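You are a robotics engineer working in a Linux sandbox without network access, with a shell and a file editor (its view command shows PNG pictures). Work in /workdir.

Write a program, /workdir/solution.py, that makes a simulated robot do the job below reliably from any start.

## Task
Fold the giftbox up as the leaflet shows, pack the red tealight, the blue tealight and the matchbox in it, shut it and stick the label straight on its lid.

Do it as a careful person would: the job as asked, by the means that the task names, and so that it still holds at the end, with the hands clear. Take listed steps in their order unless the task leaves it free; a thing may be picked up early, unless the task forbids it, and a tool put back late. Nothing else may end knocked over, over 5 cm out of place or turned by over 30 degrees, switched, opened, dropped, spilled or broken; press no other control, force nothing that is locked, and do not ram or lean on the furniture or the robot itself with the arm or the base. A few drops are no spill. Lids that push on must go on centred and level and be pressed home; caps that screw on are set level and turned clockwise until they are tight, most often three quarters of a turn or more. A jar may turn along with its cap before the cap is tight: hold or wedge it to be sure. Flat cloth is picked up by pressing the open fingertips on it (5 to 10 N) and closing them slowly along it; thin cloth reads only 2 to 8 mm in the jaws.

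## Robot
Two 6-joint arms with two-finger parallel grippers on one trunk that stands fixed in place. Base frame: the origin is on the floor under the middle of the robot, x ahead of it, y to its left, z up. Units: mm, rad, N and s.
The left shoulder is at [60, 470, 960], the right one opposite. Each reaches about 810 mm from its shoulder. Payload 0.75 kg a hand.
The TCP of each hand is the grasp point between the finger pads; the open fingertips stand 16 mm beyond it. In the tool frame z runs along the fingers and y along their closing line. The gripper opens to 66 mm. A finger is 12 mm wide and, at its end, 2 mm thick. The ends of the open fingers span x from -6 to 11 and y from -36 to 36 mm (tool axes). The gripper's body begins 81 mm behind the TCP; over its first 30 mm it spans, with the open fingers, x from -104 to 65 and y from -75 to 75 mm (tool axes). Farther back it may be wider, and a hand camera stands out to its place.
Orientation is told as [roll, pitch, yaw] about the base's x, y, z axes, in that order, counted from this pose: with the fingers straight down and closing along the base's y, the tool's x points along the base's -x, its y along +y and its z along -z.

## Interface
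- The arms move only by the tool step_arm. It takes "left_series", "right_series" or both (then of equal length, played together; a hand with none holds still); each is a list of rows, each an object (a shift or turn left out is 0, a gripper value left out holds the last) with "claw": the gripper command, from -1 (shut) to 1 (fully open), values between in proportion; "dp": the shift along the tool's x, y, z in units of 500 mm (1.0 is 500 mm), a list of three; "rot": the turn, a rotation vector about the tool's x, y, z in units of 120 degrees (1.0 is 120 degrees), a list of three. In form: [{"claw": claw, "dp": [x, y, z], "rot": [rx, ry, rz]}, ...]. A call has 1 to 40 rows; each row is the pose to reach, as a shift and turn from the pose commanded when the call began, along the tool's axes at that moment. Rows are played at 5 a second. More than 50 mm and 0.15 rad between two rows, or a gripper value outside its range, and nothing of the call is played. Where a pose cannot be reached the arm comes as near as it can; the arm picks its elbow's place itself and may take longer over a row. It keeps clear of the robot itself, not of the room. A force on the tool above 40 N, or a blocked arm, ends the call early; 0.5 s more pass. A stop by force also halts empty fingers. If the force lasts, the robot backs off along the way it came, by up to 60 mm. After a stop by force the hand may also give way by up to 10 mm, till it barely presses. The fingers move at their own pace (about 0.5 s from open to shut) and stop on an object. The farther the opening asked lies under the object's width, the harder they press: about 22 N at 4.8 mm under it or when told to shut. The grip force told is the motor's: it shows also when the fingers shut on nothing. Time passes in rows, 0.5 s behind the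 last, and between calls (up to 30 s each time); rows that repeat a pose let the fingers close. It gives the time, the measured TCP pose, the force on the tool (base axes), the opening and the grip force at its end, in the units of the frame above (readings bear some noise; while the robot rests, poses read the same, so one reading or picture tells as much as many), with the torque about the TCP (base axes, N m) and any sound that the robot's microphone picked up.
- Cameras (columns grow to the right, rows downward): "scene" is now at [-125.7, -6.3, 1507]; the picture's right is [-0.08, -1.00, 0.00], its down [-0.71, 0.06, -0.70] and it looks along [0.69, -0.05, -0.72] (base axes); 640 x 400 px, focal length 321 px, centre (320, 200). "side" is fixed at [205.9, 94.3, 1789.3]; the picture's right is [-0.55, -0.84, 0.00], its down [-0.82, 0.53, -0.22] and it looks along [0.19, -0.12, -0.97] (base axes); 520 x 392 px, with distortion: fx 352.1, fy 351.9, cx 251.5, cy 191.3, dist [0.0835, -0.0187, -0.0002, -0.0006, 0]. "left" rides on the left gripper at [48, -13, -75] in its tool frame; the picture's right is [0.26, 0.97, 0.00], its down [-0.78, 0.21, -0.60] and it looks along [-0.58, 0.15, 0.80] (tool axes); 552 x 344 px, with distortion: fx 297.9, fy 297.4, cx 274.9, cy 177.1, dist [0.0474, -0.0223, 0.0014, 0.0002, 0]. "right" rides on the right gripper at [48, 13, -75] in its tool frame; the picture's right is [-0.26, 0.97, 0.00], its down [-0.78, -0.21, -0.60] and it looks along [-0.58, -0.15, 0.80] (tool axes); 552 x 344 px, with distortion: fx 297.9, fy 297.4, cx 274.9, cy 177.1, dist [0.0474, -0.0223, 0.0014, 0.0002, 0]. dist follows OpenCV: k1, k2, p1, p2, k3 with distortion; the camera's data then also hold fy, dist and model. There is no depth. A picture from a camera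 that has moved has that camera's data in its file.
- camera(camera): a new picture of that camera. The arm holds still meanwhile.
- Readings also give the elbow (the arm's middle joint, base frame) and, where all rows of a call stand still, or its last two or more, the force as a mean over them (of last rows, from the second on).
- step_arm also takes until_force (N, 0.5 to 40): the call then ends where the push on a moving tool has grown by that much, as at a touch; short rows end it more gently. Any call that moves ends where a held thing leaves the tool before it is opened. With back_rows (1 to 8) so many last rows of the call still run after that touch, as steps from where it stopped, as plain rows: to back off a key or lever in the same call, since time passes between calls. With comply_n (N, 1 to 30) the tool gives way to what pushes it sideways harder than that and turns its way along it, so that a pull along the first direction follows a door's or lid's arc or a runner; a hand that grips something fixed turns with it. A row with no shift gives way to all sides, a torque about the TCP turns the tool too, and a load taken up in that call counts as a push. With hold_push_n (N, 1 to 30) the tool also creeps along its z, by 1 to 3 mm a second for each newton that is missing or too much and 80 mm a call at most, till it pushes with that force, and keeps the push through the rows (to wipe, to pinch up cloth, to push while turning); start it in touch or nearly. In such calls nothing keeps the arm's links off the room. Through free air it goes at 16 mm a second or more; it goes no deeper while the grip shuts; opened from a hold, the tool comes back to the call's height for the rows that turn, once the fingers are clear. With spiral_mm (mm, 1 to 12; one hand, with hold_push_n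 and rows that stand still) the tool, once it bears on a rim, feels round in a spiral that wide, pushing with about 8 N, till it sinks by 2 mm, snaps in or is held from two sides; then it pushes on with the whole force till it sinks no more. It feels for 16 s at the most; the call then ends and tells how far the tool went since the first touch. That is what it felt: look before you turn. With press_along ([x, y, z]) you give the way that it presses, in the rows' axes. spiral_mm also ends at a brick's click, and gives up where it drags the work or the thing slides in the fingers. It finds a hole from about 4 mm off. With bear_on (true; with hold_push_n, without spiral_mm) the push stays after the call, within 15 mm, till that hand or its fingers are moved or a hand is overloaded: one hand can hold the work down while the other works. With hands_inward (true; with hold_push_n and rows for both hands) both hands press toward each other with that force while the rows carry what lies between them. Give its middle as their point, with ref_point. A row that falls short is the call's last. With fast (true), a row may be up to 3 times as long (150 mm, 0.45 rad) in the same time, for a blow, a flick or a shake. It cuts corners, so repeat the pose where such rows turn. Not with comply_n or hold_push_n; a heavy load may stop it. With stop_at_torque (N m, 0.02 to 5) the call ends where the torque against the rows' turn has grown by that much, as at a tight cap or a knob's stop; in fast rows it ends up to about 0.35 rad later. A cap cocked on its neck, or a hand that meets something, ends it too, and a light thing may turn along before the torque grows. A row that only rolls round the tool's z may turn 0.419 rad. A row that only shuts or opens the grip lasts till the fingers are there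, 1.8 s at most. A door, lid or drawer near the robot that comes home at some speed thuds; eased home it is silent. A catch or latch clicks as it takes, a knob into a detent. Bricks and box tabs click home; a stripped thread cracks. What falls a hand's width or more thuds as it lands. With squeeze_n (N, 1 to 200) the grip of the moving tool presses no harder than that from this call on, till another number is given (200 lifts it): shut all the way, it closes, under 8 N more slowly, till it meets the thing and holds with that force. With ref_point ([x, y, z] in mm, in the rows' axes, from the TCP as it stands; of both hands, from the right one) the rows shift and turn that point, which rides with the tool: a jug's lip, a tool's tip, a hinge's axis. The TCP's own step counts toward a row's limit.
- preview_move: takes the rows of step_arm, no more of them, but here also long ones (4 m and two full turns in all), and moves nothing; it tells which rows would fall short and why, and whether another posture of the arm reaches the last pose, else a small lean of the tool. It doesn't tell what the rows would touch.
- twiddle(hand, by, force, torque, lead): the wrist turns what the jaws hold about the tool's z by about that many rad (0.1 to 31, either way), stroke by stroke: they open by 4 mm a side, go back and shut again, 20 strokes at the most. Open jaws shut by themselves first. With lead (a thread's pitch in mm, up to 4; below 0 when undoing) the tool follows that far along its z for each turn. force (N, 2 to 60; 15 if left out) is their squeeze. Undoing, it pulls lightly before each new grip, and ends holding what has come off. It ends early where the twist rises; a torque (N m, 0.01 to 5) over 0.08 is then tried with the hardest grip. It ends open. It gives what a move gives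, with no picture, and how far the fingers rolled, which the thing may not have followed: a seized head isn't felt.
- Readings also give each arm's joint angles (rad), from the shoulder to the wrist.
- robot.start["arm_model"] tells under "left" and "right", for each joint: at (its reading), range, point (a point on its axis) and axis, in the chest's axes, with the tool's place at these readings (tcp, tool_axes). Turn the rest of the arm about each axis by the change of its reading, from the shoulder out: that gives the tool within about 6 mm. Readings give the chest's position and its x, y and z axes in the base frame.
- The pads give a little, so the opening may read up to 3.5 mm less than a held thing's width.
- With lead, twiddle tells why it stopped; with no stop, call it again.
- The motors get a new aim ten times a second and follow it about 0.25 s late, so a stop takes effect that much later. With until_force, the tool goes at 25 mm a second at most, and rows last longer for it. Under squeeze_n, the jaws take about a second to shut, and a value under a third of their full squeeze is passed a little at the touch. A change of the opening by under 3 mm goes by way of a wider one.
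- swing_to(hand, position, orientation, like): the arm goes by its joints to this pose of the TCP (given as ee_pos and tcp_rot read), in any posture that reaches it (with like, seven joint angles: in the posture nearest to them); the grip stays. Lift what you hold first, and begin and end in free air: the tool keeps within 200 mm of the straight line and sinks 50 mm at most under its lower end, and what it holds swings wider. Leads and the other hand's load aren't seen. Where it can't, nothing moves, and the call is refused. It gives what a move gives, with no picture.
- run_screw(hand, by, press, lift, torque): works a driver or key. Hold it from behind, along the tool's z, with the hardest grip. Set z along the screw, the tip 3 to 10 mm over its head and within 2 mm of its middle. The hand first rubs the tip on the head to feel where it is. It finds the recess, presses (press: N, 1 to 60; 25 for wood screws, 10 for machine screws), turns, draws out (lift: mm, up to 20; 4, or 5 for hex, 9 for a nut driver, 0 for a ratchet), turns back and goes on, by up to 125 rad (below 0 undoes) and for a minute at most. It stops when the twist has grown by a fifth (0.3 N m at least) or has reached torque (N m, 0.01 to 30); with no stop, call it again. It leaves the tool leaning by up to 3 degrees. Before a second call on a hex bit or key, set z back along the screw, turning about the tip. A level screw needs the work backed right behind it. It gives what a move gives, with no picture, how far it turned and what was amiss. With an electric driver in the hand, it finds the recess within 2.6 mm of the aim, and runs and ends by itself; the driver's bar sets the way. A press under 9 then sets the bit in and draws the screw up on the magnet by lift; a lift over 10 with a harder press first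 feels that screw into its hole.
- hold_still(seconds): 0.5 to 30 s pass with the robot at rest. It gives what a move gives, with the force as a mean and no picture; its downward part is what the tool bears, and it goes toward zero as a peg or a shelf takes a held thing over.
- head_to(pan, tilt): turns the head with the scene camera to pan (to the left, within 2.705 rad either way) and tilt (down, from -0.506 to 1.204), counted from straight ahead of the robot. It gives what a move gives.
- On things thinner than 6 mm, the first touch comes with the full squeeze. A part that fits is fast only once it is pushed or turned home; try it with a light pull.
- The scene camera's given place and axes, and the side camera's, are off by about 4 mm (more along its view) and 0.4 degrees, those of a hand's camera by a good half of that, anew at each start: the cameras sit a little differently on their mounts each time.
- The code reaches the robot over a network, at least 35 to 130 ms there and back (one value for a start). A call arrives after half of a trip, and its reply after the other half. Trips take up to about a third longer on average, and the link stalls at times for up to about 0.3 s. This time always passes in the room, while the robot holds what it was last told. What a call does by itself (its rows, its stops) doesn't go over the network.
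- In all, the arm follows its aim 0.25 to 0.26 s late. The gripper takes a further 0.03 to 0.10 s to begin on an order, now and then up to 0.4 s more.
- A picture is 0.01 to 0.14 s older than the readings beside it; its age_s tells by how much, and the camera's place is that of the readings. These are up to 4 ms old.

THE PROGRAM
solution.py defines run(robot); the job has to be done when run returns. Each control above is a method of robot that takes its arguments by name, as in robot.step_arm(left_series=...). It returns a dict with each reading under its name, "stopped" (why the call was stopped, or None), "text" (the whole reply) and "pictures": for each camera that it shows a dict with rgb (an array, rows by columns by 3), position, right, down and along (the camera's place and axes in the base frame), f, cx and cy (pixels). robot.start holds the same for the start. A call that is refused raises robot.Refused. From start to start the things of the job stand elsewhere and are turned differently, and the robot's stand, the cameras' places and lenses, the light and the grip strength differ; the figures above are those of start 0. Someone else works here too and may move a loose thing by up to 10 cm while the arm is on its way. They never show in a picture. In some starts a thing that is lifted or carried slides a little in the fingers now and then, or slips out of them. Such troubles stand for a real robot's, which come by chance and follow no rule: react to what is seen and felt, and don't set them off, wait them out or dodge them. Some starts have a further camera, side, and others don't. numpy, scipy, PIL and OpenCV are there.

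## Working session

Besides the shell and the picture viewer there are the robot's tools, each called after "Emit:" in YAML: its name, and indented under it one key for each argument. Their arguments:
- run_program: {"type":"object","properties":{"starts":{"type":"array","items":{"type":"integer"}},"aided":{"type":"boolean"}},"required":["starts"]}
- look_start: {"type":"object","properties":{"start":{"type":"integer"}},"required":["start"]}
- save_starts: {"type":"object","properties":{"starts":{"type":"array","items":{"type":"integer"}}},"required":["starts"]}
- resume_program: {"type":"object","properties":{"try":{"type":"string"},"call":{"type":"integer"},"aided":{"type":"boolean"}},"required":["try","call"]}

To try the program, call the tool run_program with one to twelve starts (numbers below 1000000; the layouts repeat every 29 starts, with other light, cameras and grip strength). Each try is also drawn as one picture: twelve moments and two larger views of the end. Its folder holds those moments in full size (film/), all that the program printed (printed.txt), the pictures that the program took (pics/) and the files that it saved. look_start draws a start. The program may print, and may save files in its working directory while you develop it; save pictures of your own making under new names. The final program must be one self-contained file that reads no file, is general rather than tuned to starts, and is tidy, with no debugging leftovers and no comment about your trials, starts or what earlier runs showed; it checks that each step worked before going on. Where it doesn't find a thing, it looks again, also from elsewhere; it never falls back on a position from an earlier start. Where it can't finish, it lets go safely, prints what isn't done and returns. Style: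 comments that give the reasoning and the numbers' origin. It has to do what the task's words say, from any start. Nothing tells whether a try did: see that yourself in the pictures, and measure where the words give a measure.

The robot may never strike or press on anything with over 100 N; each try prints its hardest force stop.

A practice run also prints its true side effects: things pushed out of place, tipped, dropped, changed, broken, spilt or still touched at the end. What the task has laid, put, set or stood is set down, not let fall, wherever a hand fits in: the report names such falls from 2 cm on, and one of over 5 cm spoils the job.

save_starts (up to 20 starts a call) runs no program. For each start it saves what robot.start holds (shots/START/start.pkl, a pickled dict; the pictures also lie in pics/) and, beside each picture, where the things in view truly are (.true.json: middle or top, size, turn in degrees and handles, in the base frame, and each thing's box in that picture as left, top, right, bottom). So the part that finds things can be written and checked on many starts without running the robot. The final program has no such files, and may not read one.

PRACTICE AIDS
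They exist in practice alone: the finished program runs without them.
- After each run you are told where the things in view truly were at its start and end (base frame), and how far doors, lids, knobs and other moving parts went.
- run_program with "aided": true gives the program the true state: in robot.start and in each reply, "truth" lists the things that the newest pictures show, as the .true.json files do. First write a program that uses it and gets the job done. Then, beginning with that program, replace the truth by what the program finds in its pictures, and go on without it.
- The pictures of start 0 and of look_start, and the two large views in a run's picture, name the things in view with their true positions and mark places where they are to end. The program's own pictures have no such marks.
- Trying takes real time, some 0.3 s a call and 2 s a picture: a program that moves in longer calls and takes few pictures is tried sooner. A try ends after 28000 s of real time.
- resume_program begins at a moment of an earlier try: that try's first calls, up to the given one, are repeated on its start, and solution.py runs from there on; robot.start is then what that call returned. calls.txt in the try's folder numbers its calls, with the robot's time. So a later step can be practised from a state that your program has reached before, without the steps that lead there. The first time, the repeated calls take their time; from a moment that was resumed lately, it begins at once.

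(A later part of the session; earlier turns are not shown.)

```bash
cd /workdir; ls dev runs | head -100; wc -l dev/*.py
```

```text
dev:
base0.py
cal4.pkl
cal4.py
design.py
devlib.py
e1.py
e10.py
e11.py
e12.py
e13.py
e14.py
e15.py
e16.py
e17.py
e18.py
e19.py
e2.py
e3.py
e4.py
e5.py
e6.py
e7.py
e8.py
e9.py
f0.pkl
fit0.py
fit1.py
hull.py
idk.py
idn.py
lib.py
mk.sh
p1_kin.py
p2_arm.py
p3_rig.py
p4_shapes.py
p5_strokes.py
rect.py
t.py
util.py

runs:
003_start4
005_start4
006_start4
007_start4
007_start5
007_start6
008_start4
009_start4
010_start4
011_start4
012_start4
013_start4
014_start4
015_start4
016_start4
017_start4
018_start4
019_start4
020_start4
021_start4
022_start4
023_start4
024_start4
025_start4
   62 dev/base0.py
   32 dev/cal4.py
   86 dev/design.py
   75 dev/devlib.py
   32 dev/e1.py
   17 dev/e10.py
   21 dev/e11.py
   23 dev/e12.py
   28 dev/e13.py
   16 dev/e14.py
   23 dev/e15.py
   39 dev/e16.py
   40 dev/e17.py
   30 dev/e18.py
   30 dev/e19.py
   28 dev/e2.py
   15 dev/e3.py
   16 dev/e4.py
   21 dev/e5.py
   18 dev/e6.py
   21 dev/e7.py
   21 dev/e8.py
   18 dev/e9.py
   74 dev/fit0.py
   41 dev/fit1.py
   17 dev/hull.py
   31 dev/idk.py
   19 dev/idn.py
   24 dev/lib.py
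  125 dev/p1_kin.py
   85 dev/p2_arm.py
  110 dev/p3_rig.py
  110 dev/p4_shapes.py
   57 dev/p5_strokes.py
   13 dev/rect.py
   10 dev/t.py
   15 dev/util.py
 1443 total
```

```bash
cd /workdir/dev; cat p1_kin.py p2_arm.py p3_rig.py
```

```text
import cv2
import numpy as np
from scipy import ndimage
from scipy.spatial import ConvexHull
from scipy.spatial.transform import Rotation

DEG = np.pi / 180
LEFT, RIGHT = "left", "right"
HANDS = (LEFT, RIGHT)


# ---------------------------------------------------------------- rigid motions

def turn(v):
    """Rotation matrix of a rotation vector."""
    return cv2.Rodrigues(np.asarray(v, float))[0]


def turn_of(R):
    """Rotation vector of a rotation matrix."""
    return Rotation.from_matrix(R).as_rotvec()


def rx(a):
    c, s = np.cos(a), np.sin(a)
    return np.array([[1, 0, 0], [0, c, -s], [0, s, c]])


def ry(a):
    c, s = np.cos(a), np.sin(a)
    return np.array([[c, 0, s], [0, 1, 0], [-s, 0, c]])


def rz(a):
    c, s = np.cos(a), np.sin(a)
    return np.array([[c, -s, 0], [s, c, 0], [0, 0, 1]])


def frame(R=None, p=(0, 0, 0)):
    """4 x 4 pose from axes and origin."""
    T = np.eye(4)
    if R is not None:
        T[:3, :3] = R
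    T[:3, 3] = p
    return T


def inverse(T):
    return frame(T[:3, :3].T, -T[:3, :3].T @ T[:3, 3])


def apply(T, points):
    return np.asarray(points, float) @ T[:3, :3].T + T[:3, 3]


def shifted(T, d):
    return frame(T[:3, :3], T[:3, 3] + d)


def unit(v):
    v = np.asarray(v, float)
    return v / np.linalg.norm(v)


# ---------------------------------------------------------------- the arms' geometry
# Link lengths and joint directions are those of robot.start["arm_model"].

DOWN = np.diag([-1.0, 1.0, -1.0])        # tool axes at roll = pitch = yaw = 0
FLANGE = np.array([[0, 0, 1.0], [0, 1, 0], [-1, 0, 0]])
MIRROR = {LEFT: -1, RIGHT: 1}            # the left arm counts joints 1, 4 and 6 the other way
UPPER_ARM = np.array([60.0, 0, 300])
FOREARM, WRIST_TO_TCP = 300.0, 199.7
JOINT_MIN = np.array([-3.05, -1.81, 0.04, -3.05, -1.83, -3.05])
JOINT_MAX = np.array([3.05, 1.22, 3.10, 3.05, 2.19, 3.05])


def shoulder(hand):
    return np.array([60.0, -470.0 * MIRROR[hand], 960.0])


def links(hand, q):
    """Elbow, wrist, the six joint axes and the tool's axes at the joint angles q."""
    s = MIRROR[hand]
    R = rz(s * q[0]) @ ry(q[1])
    elbow = shoulder(hand) + R @ UPPER_ARM
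    R = R @ ry(q[2] - np.pi / 2)
    wrist = elbow + FOREARM * R[:, 0]
    axes = [np.array([0, 0, s]), R[:, 1], R[:, 1], s * R[:, 0]]
    R = R @ rx(s * q[3]) @ ry(q[4])
    axes += [R[:, 1], s * R[:, 0]]
    return elbow, wrist, np.array(axes), R @ rx(s * q[5]) @ FLANGE


def forward(hand, q):
    _, wrist, _, R = links(hand, q)
    return frame(R, wrist + WRIST_TO_TCP * R[:, 2])


def joints_for(hand, T):
    """Joint angles (elbow up, wrist bent down) for a tool pose; stretched out if it is too far."""
    s = MIRROR[hand]
    w = T[:3, 3] - WRIST_TO_TCP * T[:3, 2] - shoulder(hand)
    heading, r = np.arctan2(w[1], w[0]), np.hypot(w[0], w[1])
    d, upper = np.hypot(r, w[2]), np.linalg.norm(UPPER_ARM)
    rise = np.arctan2(w[2], r) + np.arccos(min(1, (upper ** 2 + d ** 2 - FOREARM ** 2) / (2 * upper * d)))
    q2 = np.pi / 2 - rise - np.arctan2(UPPER_ARM[0], UPPER_ARM[2])
    slope = np.arctan2(w[2] - upper * np.sin(rise), r - upper * np.cos(rise))
    M = (rz(heading) @ ry(-slope)).T @ T[:3, :3] @ FLANGE.T
    return np.array([s * heading, q2, np.pi / 2 - slope - q2, s * np.arctan2(M[1, 0], -M[2, 0]),
                     np.arccos(np.clip(M[0, 0], -1, 1)), s * np.arctan2(M[0, 1], M[0, 2])])


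def gravity_torque(hand, q):
    """Torque (N m) of the arm's own weight at each joint, from rough link masses (kg)."""
    elbow, wrist, axes, R = links(hand, q)
    base = shoulder(hand)
    masses = np.array([0.8, 0.32, 0.41, 0.12, 0.6])
    centres = np.array([base + 0.7 * (elbow - base), elbow + 0.35 * (wrist - elbow),
                        elbow + 0.87 * (wrist - elbow), wrist + 45 * R[:, 2],
                        wrist + 105 * R[:, 2] - 12 * R[:, 0]])
    torque = np.zeros(6)
    for j, pivot in ((1, base), (2, elbow), (3, wrist), (4, wrist), (5, wrist)):
        lever = masses[j - 1:] @ (centres[j - 1:] - pivot)
        torque[j] = 9.81e-3 * (lever[0] * axes[j, 1] - lever[1] * axes[j, 0])
    return torque


# ---------------------------------------------------------------- true poses and motion

TIP = np.array([4.5, 0.0, 16.0])         # middle of the shut fingertips' end, in tool axes


class Arm:
    """One arm: where it truly is, and what to command so that it truly gets somewhere.

    `error` says how the real arm differs from its readings: six joint zeros (rad), the shift
    (mm) and tilt (rad) of its foot, and how far joints 2 to 5 yield to gravity (rad per N m).
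    The motors lag their command by a sag under gravity and by a band of friction against the
    way they last moved; both are added to the command, and trimmed from what is read.
    """

    SAG = np.array([0, 0.15, 0.14, 0.6, 0.2, 0]) * DEG          # per N m
    GIVE = np.array([0.5, 0.15, 0.15, 0.65, 0.2, 1.5]) * DEG   # per N m of a load on the tool
    BAND = np.array([0.29, 0.72, 0.52, 0.21, 0.16, 0.36]) * DEG
    REVERSAL = 0.08 * DEG                # travel over which the friction is taken to turn round

    def __init__(self, hand):
        self.hand = hand
        self.error = np.zeros(15)
        self.band = self.BAND.copy()
        self.trim = np.zeros(6)
        self.drag = np.zeros(6)          # -1 to 1: which way each joint was last driven
        self.q = self.read = self.command = self.goal = None
        self.opening, self.claw = 66.0, 1.0
        self.force, self.push = np.zeros(3), np.zeros(3)

    def take(self, reply):
        axes = Rotation.from_euler("xyz", reply[self.hand + "_tcp_rot"]).as_matrix() @ DOWN
        self.read = frame(axes, reply[self.hand + "_ee_pos"])
        self.q = joints_for(self.hand, self.read)
        self.opening = reply[self.hand + "_opening"]
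        self.force = np.array(reply.get(self.hand + "_mean force", reply[self.hand + "_contact_force"]))

    def foot(self, error):
        R, base = turn([error[9], error[10], 0]), shoulder(self.hand)
        return frame(R, base - R @ base + error[6:9])

    def bend(self, q, error):
        return error[:6] + np.r_[0, error[11:15], 0] * gravity_torque(self.hand, q)

    def pose_at(self, q, error=None):
        error = self.error if error is None else error
        return self.foot(error) @ forward(self.hand, q + self.bend(q, error))

    @property
    def pose(self):
        return self.pose_at(self.q)

    def reading_for(self, T):
        """The joint readings at which the tool truly has the pose T."""
        q = joints_for(self.hand, inverse(self.foot(self.error)) @ T)
        return q - self.bend(q - self.error[:6], self.error)

    def command_for(self, q, push=(0, 0, 0)):
        """The pose to command so that the joints read q while the fingertips push with `push` (N)."""
        elbow, wrist, axes, R = links(self.hand, q)
        levers = wrist + (WRIST_TO_TCP + TIP[2]) * R[:, 2] - np.array([shoulder(self.hand)] * 2 + [elbow] + [wrist] * 3)
        torque = np.cross(axes, levers) @ np.asarray(push, float) / 1000
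        return forward(self.hand, q - self.SAG * gravity_torque(self.hand, q) + self.GIVE * torque
                       + self.trim + self.band * self.drag)

    def rows(self, poses):
        """Rows of step_arm that take the tool through the true poses, and the commands in them."""
        back, rows, commands, before = inverse(self.command), [], [], self.q
        for T, claw, push in poses:
            q = self.reading_for(T)
            self.drag = np.clip(self.drag + (q - before) / self.REVERSAL, -1, 1)
            before = q
            commands.append(self.command_for(q, push))
            step = back @ commands[-1]
            rows.append({"dp": (step[:3, 3] / 500).tolist(), "claw": float(claw),
                         "rot": (turn_of(step[:3, :3]) / (120 * DEG)).tolist()})
        return rows, commands

    def learn(self, moved):
        """After a move through free air, put part of what is left over into trim and band."""
        miss = np.clip(self.reading_for(self.goal) - self.q, -0.6 * DEG, 0.6 * DEG)
        sure = (np.abs(moved) > 0.3 * DEG) & (np.abs(self.drag) > 0.99) & (moved * self.drag > 0)
        self.trim += 0.3 * miss * sure
        self.band = np.clip(self.band + 0.1 * miss * self.drag * sure, 0.5 * self.BAND, 1.5 * self.BAND)


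def between(A, B, speed, point):
    """Poses from A (left out) to B, one a row, that carry the tool's `point` along a line."""
    a, b = apply(A, point), apply(B, point)
    w = turn_of(A[:3, :3].T @ B[:3, :3])
    # A row lasts 0.2 s; a turn counts like the way of a point 200 mm from the tip (the wrist).
    n = max(1, int(np.ceil(max(np.linalg.norm(b - a), 200 * np.linalg.norm(w)) / min(0.2 * speed, 36) - 1e-6)),
            int(np.ceil(np.linalg.norm(w) / 0.12)))
    axes = [A[:3, :3] @ turn(w * k / n) for k in range(1, n + 1)]
    return [frame(R, a + (b - a) * (k + 1) / n - R @ point) for k, R in enumerate(axes)]


class Rig:
    """The robot, moved by true tool poses."""

    def __init__(self, robot):
        self.robot = robot
        self.arms = {hand: Arm(hand) for hand in HANDS}
        self.heard = ""
        self.take(robot.start)
        for arm in self.arms.values():
            arm.command, arm.goal = arm.read, arm.pose

    def take(self, reply):
        self.reply = reply
        self.heard += reply["text"]
        for arm in self.arms.values():
            arm.take(reply)

    def call(self, name, **arguments):
        reply = getattr(self.robot, name)(**arguments)
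        if "left_ee_pos" in reply:
            self.take(reply)
        return reply

    def swing(self, hand, T):
        """Go by the joints to T. Afterwards the commanded pose is known exactly."""
        arm = self.arms[hand]
        q = arm.reading_for(T)
        arm.drag = np.sign(q - arm.q)
        command = arm.command_for(q)
        self.call("swing_to", hand=hand, position=command[:3, 3].tolist(), like=np.insert(q, 2, 0).tolist(),
                  orientation=Rotation.from_matrix(command[:3, :3] @ DOWN).as_euler("xyz").tolist())
        arm.command, arm.goal, arm.push = command, T, np.zeros(3)

    def play(self, paths, free=False, **options):
        """Play lists of (pose, claw) for one hand or both. Returns why it stopped early, or None."""
        length = max(len(path) for path in paths.values())
        paths = {hand: path + [path[-1]] * (length - len(path)) for hand, path in paths.items()}
        size = int(np.ceil(length / np.ceil(length / 40)))
        for first in range(0, length, size):
            series, commands, before = {}, {}, {}
            for hand, path in paths.items():
                series[hand + "_series"], commands[hand] = self.arms[hand].rows(path[first:first + size])
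                before[hand] = self.arms[hand].q
            stopped = self.call("step_arm", **series, **options)["stopped"]
            for hand, path in paths.items():
                arm = self.arms[hand]
                arm.goal, arm.claw, arm.push = path[first:first + size][-1]
                arm.command = commands[hand][-1]
                if stopped:
                    arm.command, arm.goal, arm.drag, arm.push = arm.read, arm.pose, np.zeros(6), np.zeros(3)
                elif free:
                    arm.learn(arm.q - before[hand])
            if stopped:
                return stopped
        return None

    def move(self, keys, speed=150, free=False, **options):
        """keys: for each hand that moves, its keys. Both hands pass their n-th keys together.

        A key is a pose, (pose, claw) or (pose, claw, push); a claw of None stays as it is.
        """
        paths = {hand: [] for hand in keys}
        state = {hand: (self.arms[hand].goal, self.arms[hand].claw, self.arms[hand].push) for hand in keys}
        for n in range(max(len(k) for k in keys.values())):
            legs = {}
            for hand, its in keys.items():
                key = its[min(n, len(its) - 1)]
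                B, claw, push = ((key if isinstance(key, tuple) else (key,)) + (None, None))[:3]
                legs[hand] = (B, state[hand][1] if claw is None else claw, np.zeros(3) if push is None else push)
            count = max(len(between(state[hand][0], legs[hand][0], speed, TIP)) for hand in keys)
            for hand, (B, to, harder) in legs.items():
                A, claw, push = state[hand]
                a, b, w = apply(A, TIP), apply(B, TIP), turn_of(A[:3, :3].T @ B[:3, :3])
                for t in np.arange(1, count + 1) / count:
                    R = A[:3, :3] @ turn(w * t)
                    paths[hand].append((frame(R, a + (b - a) * t - R @ TIP), claw + (to - claw) * t,
                                        push + (harder - push) * t))
            state = legs
        return self.play(paths, free, **options)

    def miss(self, hand):
        arm = self.arms[hand]
        return apply(arm.goal, TIP) - apply(arm.pose, TIP)

    def settle(self, hands, within=1.0, tries=3):
        """In free air: nudge until the fingertips are within so many mm of their goal."""
        for _ in range(tries):
            late = [hand for hand in hands if np.linalg.norm(self.miss(hand)) > within]
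            if not late:
                return
            for hand in late:
                arm = self.arms[hand]
                gap = arm.reading_for(arm.goal) - arm.q
                # A joint that stuck although it was driven that way needs a little more.
                arm.trim += 0.6 * np.clip(gap, -0.5 * DEG, 0.5 * DEG) * (gap * arm.drag > 0)
                arm.drag = np.zeros(6)
            self.play({hand: [(self.arms[hand].goal, self.arms[hand].claw, np.zeros(3))] * 2 for hand in late})
```

```bash
cd /workdir/dev; cat p4_shapes.py p5_strokes.py devlib.py; cat mk.sh
```

```text
# ---------------------------------------------------------------- the box's geometry
# Box axes: X to the right, Y toward the lid, Z up, from the middle of the floor panel, on the mat.
# Outlines and creases (mm) are measured on the flat blank. The card is 2 mm thick and folds about
# its middle; a positive angle folds a panel toward the side that lies up.

CARD = 2.0


def both_sides(half):
    return half + [(-x, y) for x, y in half[::-1]]


def blank_panels():
    """name: (the panel it hangs on, a point of its crease, the way it points from there, outline)."""
    ear = [(113.5, 48), (151, 48), (155.5, 52), (155.5, 76), (132, 90.5), (113.5, 91.5)]
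    panels = {
        "floor": (None, (0, 0), (0, 1), both_sides([(116, -46), (116, 46)])),
        "front": ("floor", (0, -46), (0, -1), both_sides([(113.3, -46), (113.3, -93)])),
        "back": ("floor", (0, 46), (0, 1), both_sides([(113.3, 46), (113.3, 92.5)])),
        "lid": ("back", (0, 92.5), (0, 1), both_sides([(108, 92.5), (108, 183)])),
        "tuck": ("lid", (0, 183), (0, 1), both_sides([(104, 183), (104, 208), (102, 215), (98, 221),
                                                      (93, 224), (86, 225)]))}
    for s in (-1, 1):
        for name, parent, x, outline in (
                ("outer", "floor", 116, [(116, -47), (163, -47), (163, 47), (116, 47)]),
                ("top", ("outer", s), 163, [(163, -44.5), (168, -44.5), (168, 44.5), (163, 44.5)]),
                ("inner", ("top", s), 168, [(168, -44.3), (213, -41), (213, 41), (168, 44.3)]),
                ("front ear", "front", 113.5, [(x, -y) for x, y in ear]),
                ("back ear", "back", 113.5, ear),
                ("wing", "lid", 107.5, [(107.5, 95), (118, 98), (128, 105), (138, 116), (147, 133),
                                        (147, 165), (107.5, 178)])):
            panels[name, s] = (parent, (s * x, 0), (s, 0), [(s * x, y) for x, y in outline])
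    return panels


PANELS = blank_panels()


def panel_poses(angles, box=np.eye(4)):
    """For each panel, the motion that takes it from the flat blank to these angles (degrees)."""
    poses = {}
    for name, (parent, point, way, _) in PANELS.items():
        pivot = np.array([*point, CARD / 2])
        R = turn(angles.get(name, 0) * DEG * np.array([way[1], -way[0], 0.0]))
        poses[name] = (box if parent is None else poses[parent]) @ frame(R, pivot - R @ pivot)
    return poses


def along_outline(outline, step):
    """Points at most `step` apart round an outline."""
    corners = np.array(outline, float)
    return np.vstack([np.linspace(a, b, int(np.ceil(np.linalg.norm(b - a) / step)), endpoint=False)
                      for a, b in zip(corners, np.roll(corners, -1, 0))])


def panel_points(outline, step=7.0):
    """Points in a panel's middle plane: close together on its rim, a grid within."""
    corners = np.array(outline, np.float32)
    low, high = corners.min(0), corners.max(0)
    grid = [(x, y) for x in np.arange(low[0] + step / 2, high[0], step) for y in np.arange(low[1] + step / 2, high[1], step)
            if cv2.pointPolygonTest(corners, (float(x), float(y)), True) > 2]
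    flat = np.vstack([along_outline(outline, 3.0), np.reshape(grid, (-1, 2))])
    return np.c_[flat, np.full(len(flat), CARD / 2)]


PANEL_POINTS = {name: panel_points(panel[3]) for name, panel in PANELS.items()}


# ---------------------------------------------------------------- the hand's geometry
# Convex parts in tool axes (mm), from the robot's description and the hand's look in the cameras.

def block(xs, ys, zs):
    return np.array([(x, y, z) for x in xs for y in ys for z in zs], float)


class Convex:
    def __init__(self, corners):
        self.corners = np.asarray(corners, float)
        self.planes = np.unique(ConvexHull(self.corners).equations.round(5), axis=0).astype(np.float32)

    def distance(self, points):
        """How far points lie outside (never more than truly); below zero inside."""
        return (self.planes[:, :3] @ points.T + self.planes[:, 3:]).max(0)


# The finger on the +y side when shut, by its cross-sections; the other is its mirror image.
FINGER = Convex(np.vstack([block((0, 9), (0, 2), [16]), block((-19, 19), (3.5, 22), [-35]),
                           block((-28, 28), (5, 26), [-55, -80])]))
BODY = {hand: [Convex(block((-30, 30), (-76, 76), (-103, -77))),                    # the fingers' rail
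               Convex(block((-35, 32), (-38, 38), (-215, -100))),                   # motor and wrist
               Convex(block((-112, -25), (-28, 28), (-143, -96))),                  # the big camera
               Convex(block((25, 67), 13 * MIRROR[hand] + np.array([-13, 13]), (-98, -72)))]
        for hand in HANDS}


def finger_distance(points, opening):
    folded = points.copy()
    folded[:, 1] = np.abs(folded[:, 1]) - opening / 2
    return FINGER.distance(folded)


def body_distance(hand, points):
    return np.min([part.distance(points) for part in BODY[hand]], 0)


def hand_corners(hand, opening):
    finger = FINGER.corners + [0, opening / 2, 0]
    return np.vstack([finger, finger * [1, -1, 1]] + [part.corners for part in BODY[hand]])


# ---------------------------------------------------------------- placing a finger on a panel

def orient(lean_x, lean_y, spin):
    """Tool axes in box axes: the hand leans toward +X and +Y and is spun about itself (degrees).

    With no spin the jaws close along X and the big camera is on the side of the lid.
    """
    return turn(np.array([-lean_y, lean_x, 0.0]) * DEG) @ rz(spin * DEG) @ np.array([[0, -1, 0], [-1, 0, 0], [0, 0, -1.0]])


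def lean_of(R):
    """The inverse of orient."""
    tilt = np.cross([0, 0, 1], -R[:, 2])
    tilt *= np.arccos(np.clip(-R[2, 2], -1, 1)) / max(np.linalg.norm(tilt), 1e-9)
    rest = turn(-tilt) @ R @ orient(0, 0, 0).T
    return np.array([tilt[1], -tilt[0], np.arctan2(rest[1, 0], rest[0, 0])]) / DEG


def tip_of(opening=0, finger=0):
    """Middle of the end of the finger on the tool's +y (1) or -y (-1) side, or of both (0)."""
    return TIP + [0, finger * (opening / 2 + 1), 0]


def tip_at(point, lean, opening=0, finger=0):
    R = orient(*lean)
    return frame(R, np.asarray(point, float) - R @ tip_of(opening, finger))


def claw_for(opening):
    return opening / 33 - 1                  # the jaws open to 66 mm


def touch(pose, name, spot, lean, opening=0, finger=0, side=-1):
    """The tool pose at which a finger just touches a panel near `spot` (a point of the flat blank).

    `side` is -1 for the face that lay on the mat, 1 for the other. The fingers are wedges, so the
    flank may meet the panel's rim before the end meets its face.
    """
    away = side * pose[:3, 2]
    T = tip_at(apply(pose, [*spot, CARD / 2 + side]), lean, opening, finger)
    way = T[:3, :3].T @ away
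    back = 4.5 * abs(way[0]) + (1 if finger else 2) * abs(way[1])       # half the size of the end
    rim = along_outline(PANELS[name][3], 2.0)
    rim = apply(inverse(T) @ pose, np.c_[rim, np.full(len(rim), CARD / 2 + side)])
    for s in (finger,) if finger else (-1, 1):
        rate = -FINGER.planes[:, :3] @ (way * [1, s, 1]) + 1e-6
        reach = -(FINGER.planes[:, :3] @ (rim * [1, s, 1] - [0, opening / 2, 0]).T + FINGER.planes[:, 3:]) / rate[:, None]
        leaves, enters = reach[rate > 0].min(0), reach[rate < 0].max(0)
        back = max(back, leaves[leaves > enters].max(initial=0))
    return shifted(T, away * back)


def lean_at(leans, angle):
    """The lean at an angle of a stroke, from a table {angle: lean}."""
    return np.array([np.interp(angle, list(leans), column) for column in zip(*leans.values())])


import pickle, time
np.set_printoptions(linewidth=200,suppress=True,precision=1)
SHORT={'giftbox ':'','right ':'R','left ':'L',' wall':'','outer':'out','inner':'in','front':'f','back':'b',' ear':'ear','lid wing':'wing',' flap':''}
def short(n):
    for a,b in SHORT.items(): n=n.replace(a,b)
    return n
def tstate(r):
    o=[]
    for t in r.get('truth',[]):
        if t['name']=='giftbox': o.append('box %s %.0f t%s'%(np.array(t['centre']).astype(int),t['yaw'],t['tilt']))
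        elif 'now' in t and abs(t['now'])>0.35: o.append(('%s %.0f' if abs(t['now'])>9 else '%s %.1f')%(short(t['name']),t['now']))
    return ', '.join(sorted(o))
class DevRig(Rig):
    def __init__(s,robot): s.log=[]; s.n=0; super().__init__(robot)
    def call(s,name,**k):
        r=super().call(name,**k); s.n+=1
        s.log.append(dict(name=name,args=k,n=s.n,r={a:b for a,b in r.items() if a!='pictures'},pics=r.get('pictures'),pose={h:a.pose for h,a in s.arms.items()}))
        if r['stopped']: print('   STOP',s.n,r['stopped'][:110])
        for l in r['text'].split('\n'):
            if l.split(':')[0].replace('left_','').replace('right_','') not in('time_s','ee_pos','tcp_rot','contact_force','torque','opening','grasp_force','joint angles','elbow','chest position','chest axes','head pan, tilt','mean force','taken','stops so far') and 'joints allow' not in l and not l.startswith('stopped'): print('   TEXT',s.n,l[:160])
        return r
    def pic(s,*cams):
        for c in cams: r=s.call('camera',camera=c)
        return r
    def show(s,tag,B=None,hands=HANDS):
        o='%d %s t%.0f '%(s.n,tag,s.reply['time_s'])
        for h in hands:
            a=s.arms[h]; p=apply(a.pose,TIP); m=-s.miss(h); F=a.force
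            if B is not None: p=apply(inverse(B),p); m=B[:3,:3].T@m; F=B[:3,:3].T@F
            o+='%s%s e%s F%s o%.0f '%(h[0],p,m,np.round(F).astype(int),a.opening)
        print(o,'|',tstate(s.log[-1]['r'] if s.log else s.reply))
    def save(s,name='state'):
        pickle.dump(dict(arms={h:dict(a.__dict__) for h,a in s.arms.items()},n=s.n),open('%s_%d.pkl'%(name,s.n),'wb'))
    def load(s,path):
        d=pickle.load(open(path,'rb')); s.n=d['n']
        for h,a in s.arms.items(): a.__dict__.update(d['arms'][h])
    def dump(s): pickle.dump(dict(log=s.log,start=s.robot.start),open('log.pkl','wb'))
def load_cal4(rig):
    C=pickle.load(open('/workdir/dev/cal4.pkl','rb'))
    for h,a in rig.arms.items():
        x=C[h]['x']; a.error=np.r_[x[:6]/200,x[12:15],x[15:17]/500,-x[19:23]/200*GS]; a.goal=a.pose
GS=-1
def aim(p,along,xdir,point=TIP):
    z=unit(along); x=unit(np.asarray(xdir,float)-z*np.dot(z,xdir)); R=np.column_stack([x,np.cross(z,x),z])
    return frame(R,np.asarray(p,float)-R@point)
def ang(g,name):
    for t in g.log[-1]['r'].get('truth',[]):
        if short(t['name'])==name: return t['now']
    return float('nan')
def boxframe(g,old=None):
    for t in (g.log[-1]['r'] if g.log else g.reply).get('truth',[]):
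        if t['name']=='giftbox': return frame(rz(t['yaw']*DEG),(*t['centre'][:2],748))
    return old
def sweep(g,B,hand,state,name,spot,angles,leans,opening,finger,force,speed=60,extra=(0,0,0),**opt):
    keys=[]
    for a in angles:
        P=panel_poses({**state,name:a})[name]; T=touch(P,name,spot,lean_at(leans,a),opening,finger)
        keys.append((B@T,claw_for(opening),B[:3,:3]@(P[:3,2]*(force(a) if callable(force) else force)+extra)))
    g.move({hand:keys},speed=speed,**opt); return keys
def pin(g,B,hand,xy,lean,force=22,opening=0,high=60):
    H=lambda z:B@tip_at((*xy,z),lean)
    g.move({hand:[(H(high),claw_for(opening)),H(13)]},free=True); g.settle([hand])
    g.move({hand:[H(4),(H(4),None,np.array([0,0,-force]))]},speed=30); return H
def flap_under(g,B,hand,Y):
    s=MIRROR[hand]; F=lambda x,y,z:B[:3,:3]@np.array([x,y,z],float)
    def P(x,z,roll=12,op=66): return B@aim((s*x,Y,z),(-s*np.sin(roll*DEG),0,-np.cos(roll*DEG)),(0,-1,0),np.array([4.5,-op/2*s,16.]))
    g.move({hand:[(P(220,40),1),P(220,10)]},free=True); g.settle([hand])
    N=6
    g.move({hand:[P(220,1),(P(220,1),1,F(0,0,-4)),(P(213,1),1,F(-s*2,0,-4)),(P(213,1),1,F(-s*N,0,-3)),(P(213,1),1,F(-s*N,0,-3))]},speed=20)
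    g.move({hand:[(P(213,7),1,F(-s*N,0,0)),P(213,7),P(222,7)]},speed=20); g.show('lifted',B,[hand])
    g.move({hand:[P(222,7,30),P(221,1,30),(P(220,1,30),1,F(0,0,-3))]},speed=60)
    g.move({hand:[(P(208,1,30),1,F(-2*s,0,-3))]},speed=20); g.show('under',B,[hand])
    return P
#!/bin/bash
cd /workdir/dev; cat p[0-9]*_*.py devlib.py $1 > ../solution.py; python3 -m py_compile ../solution.py
```

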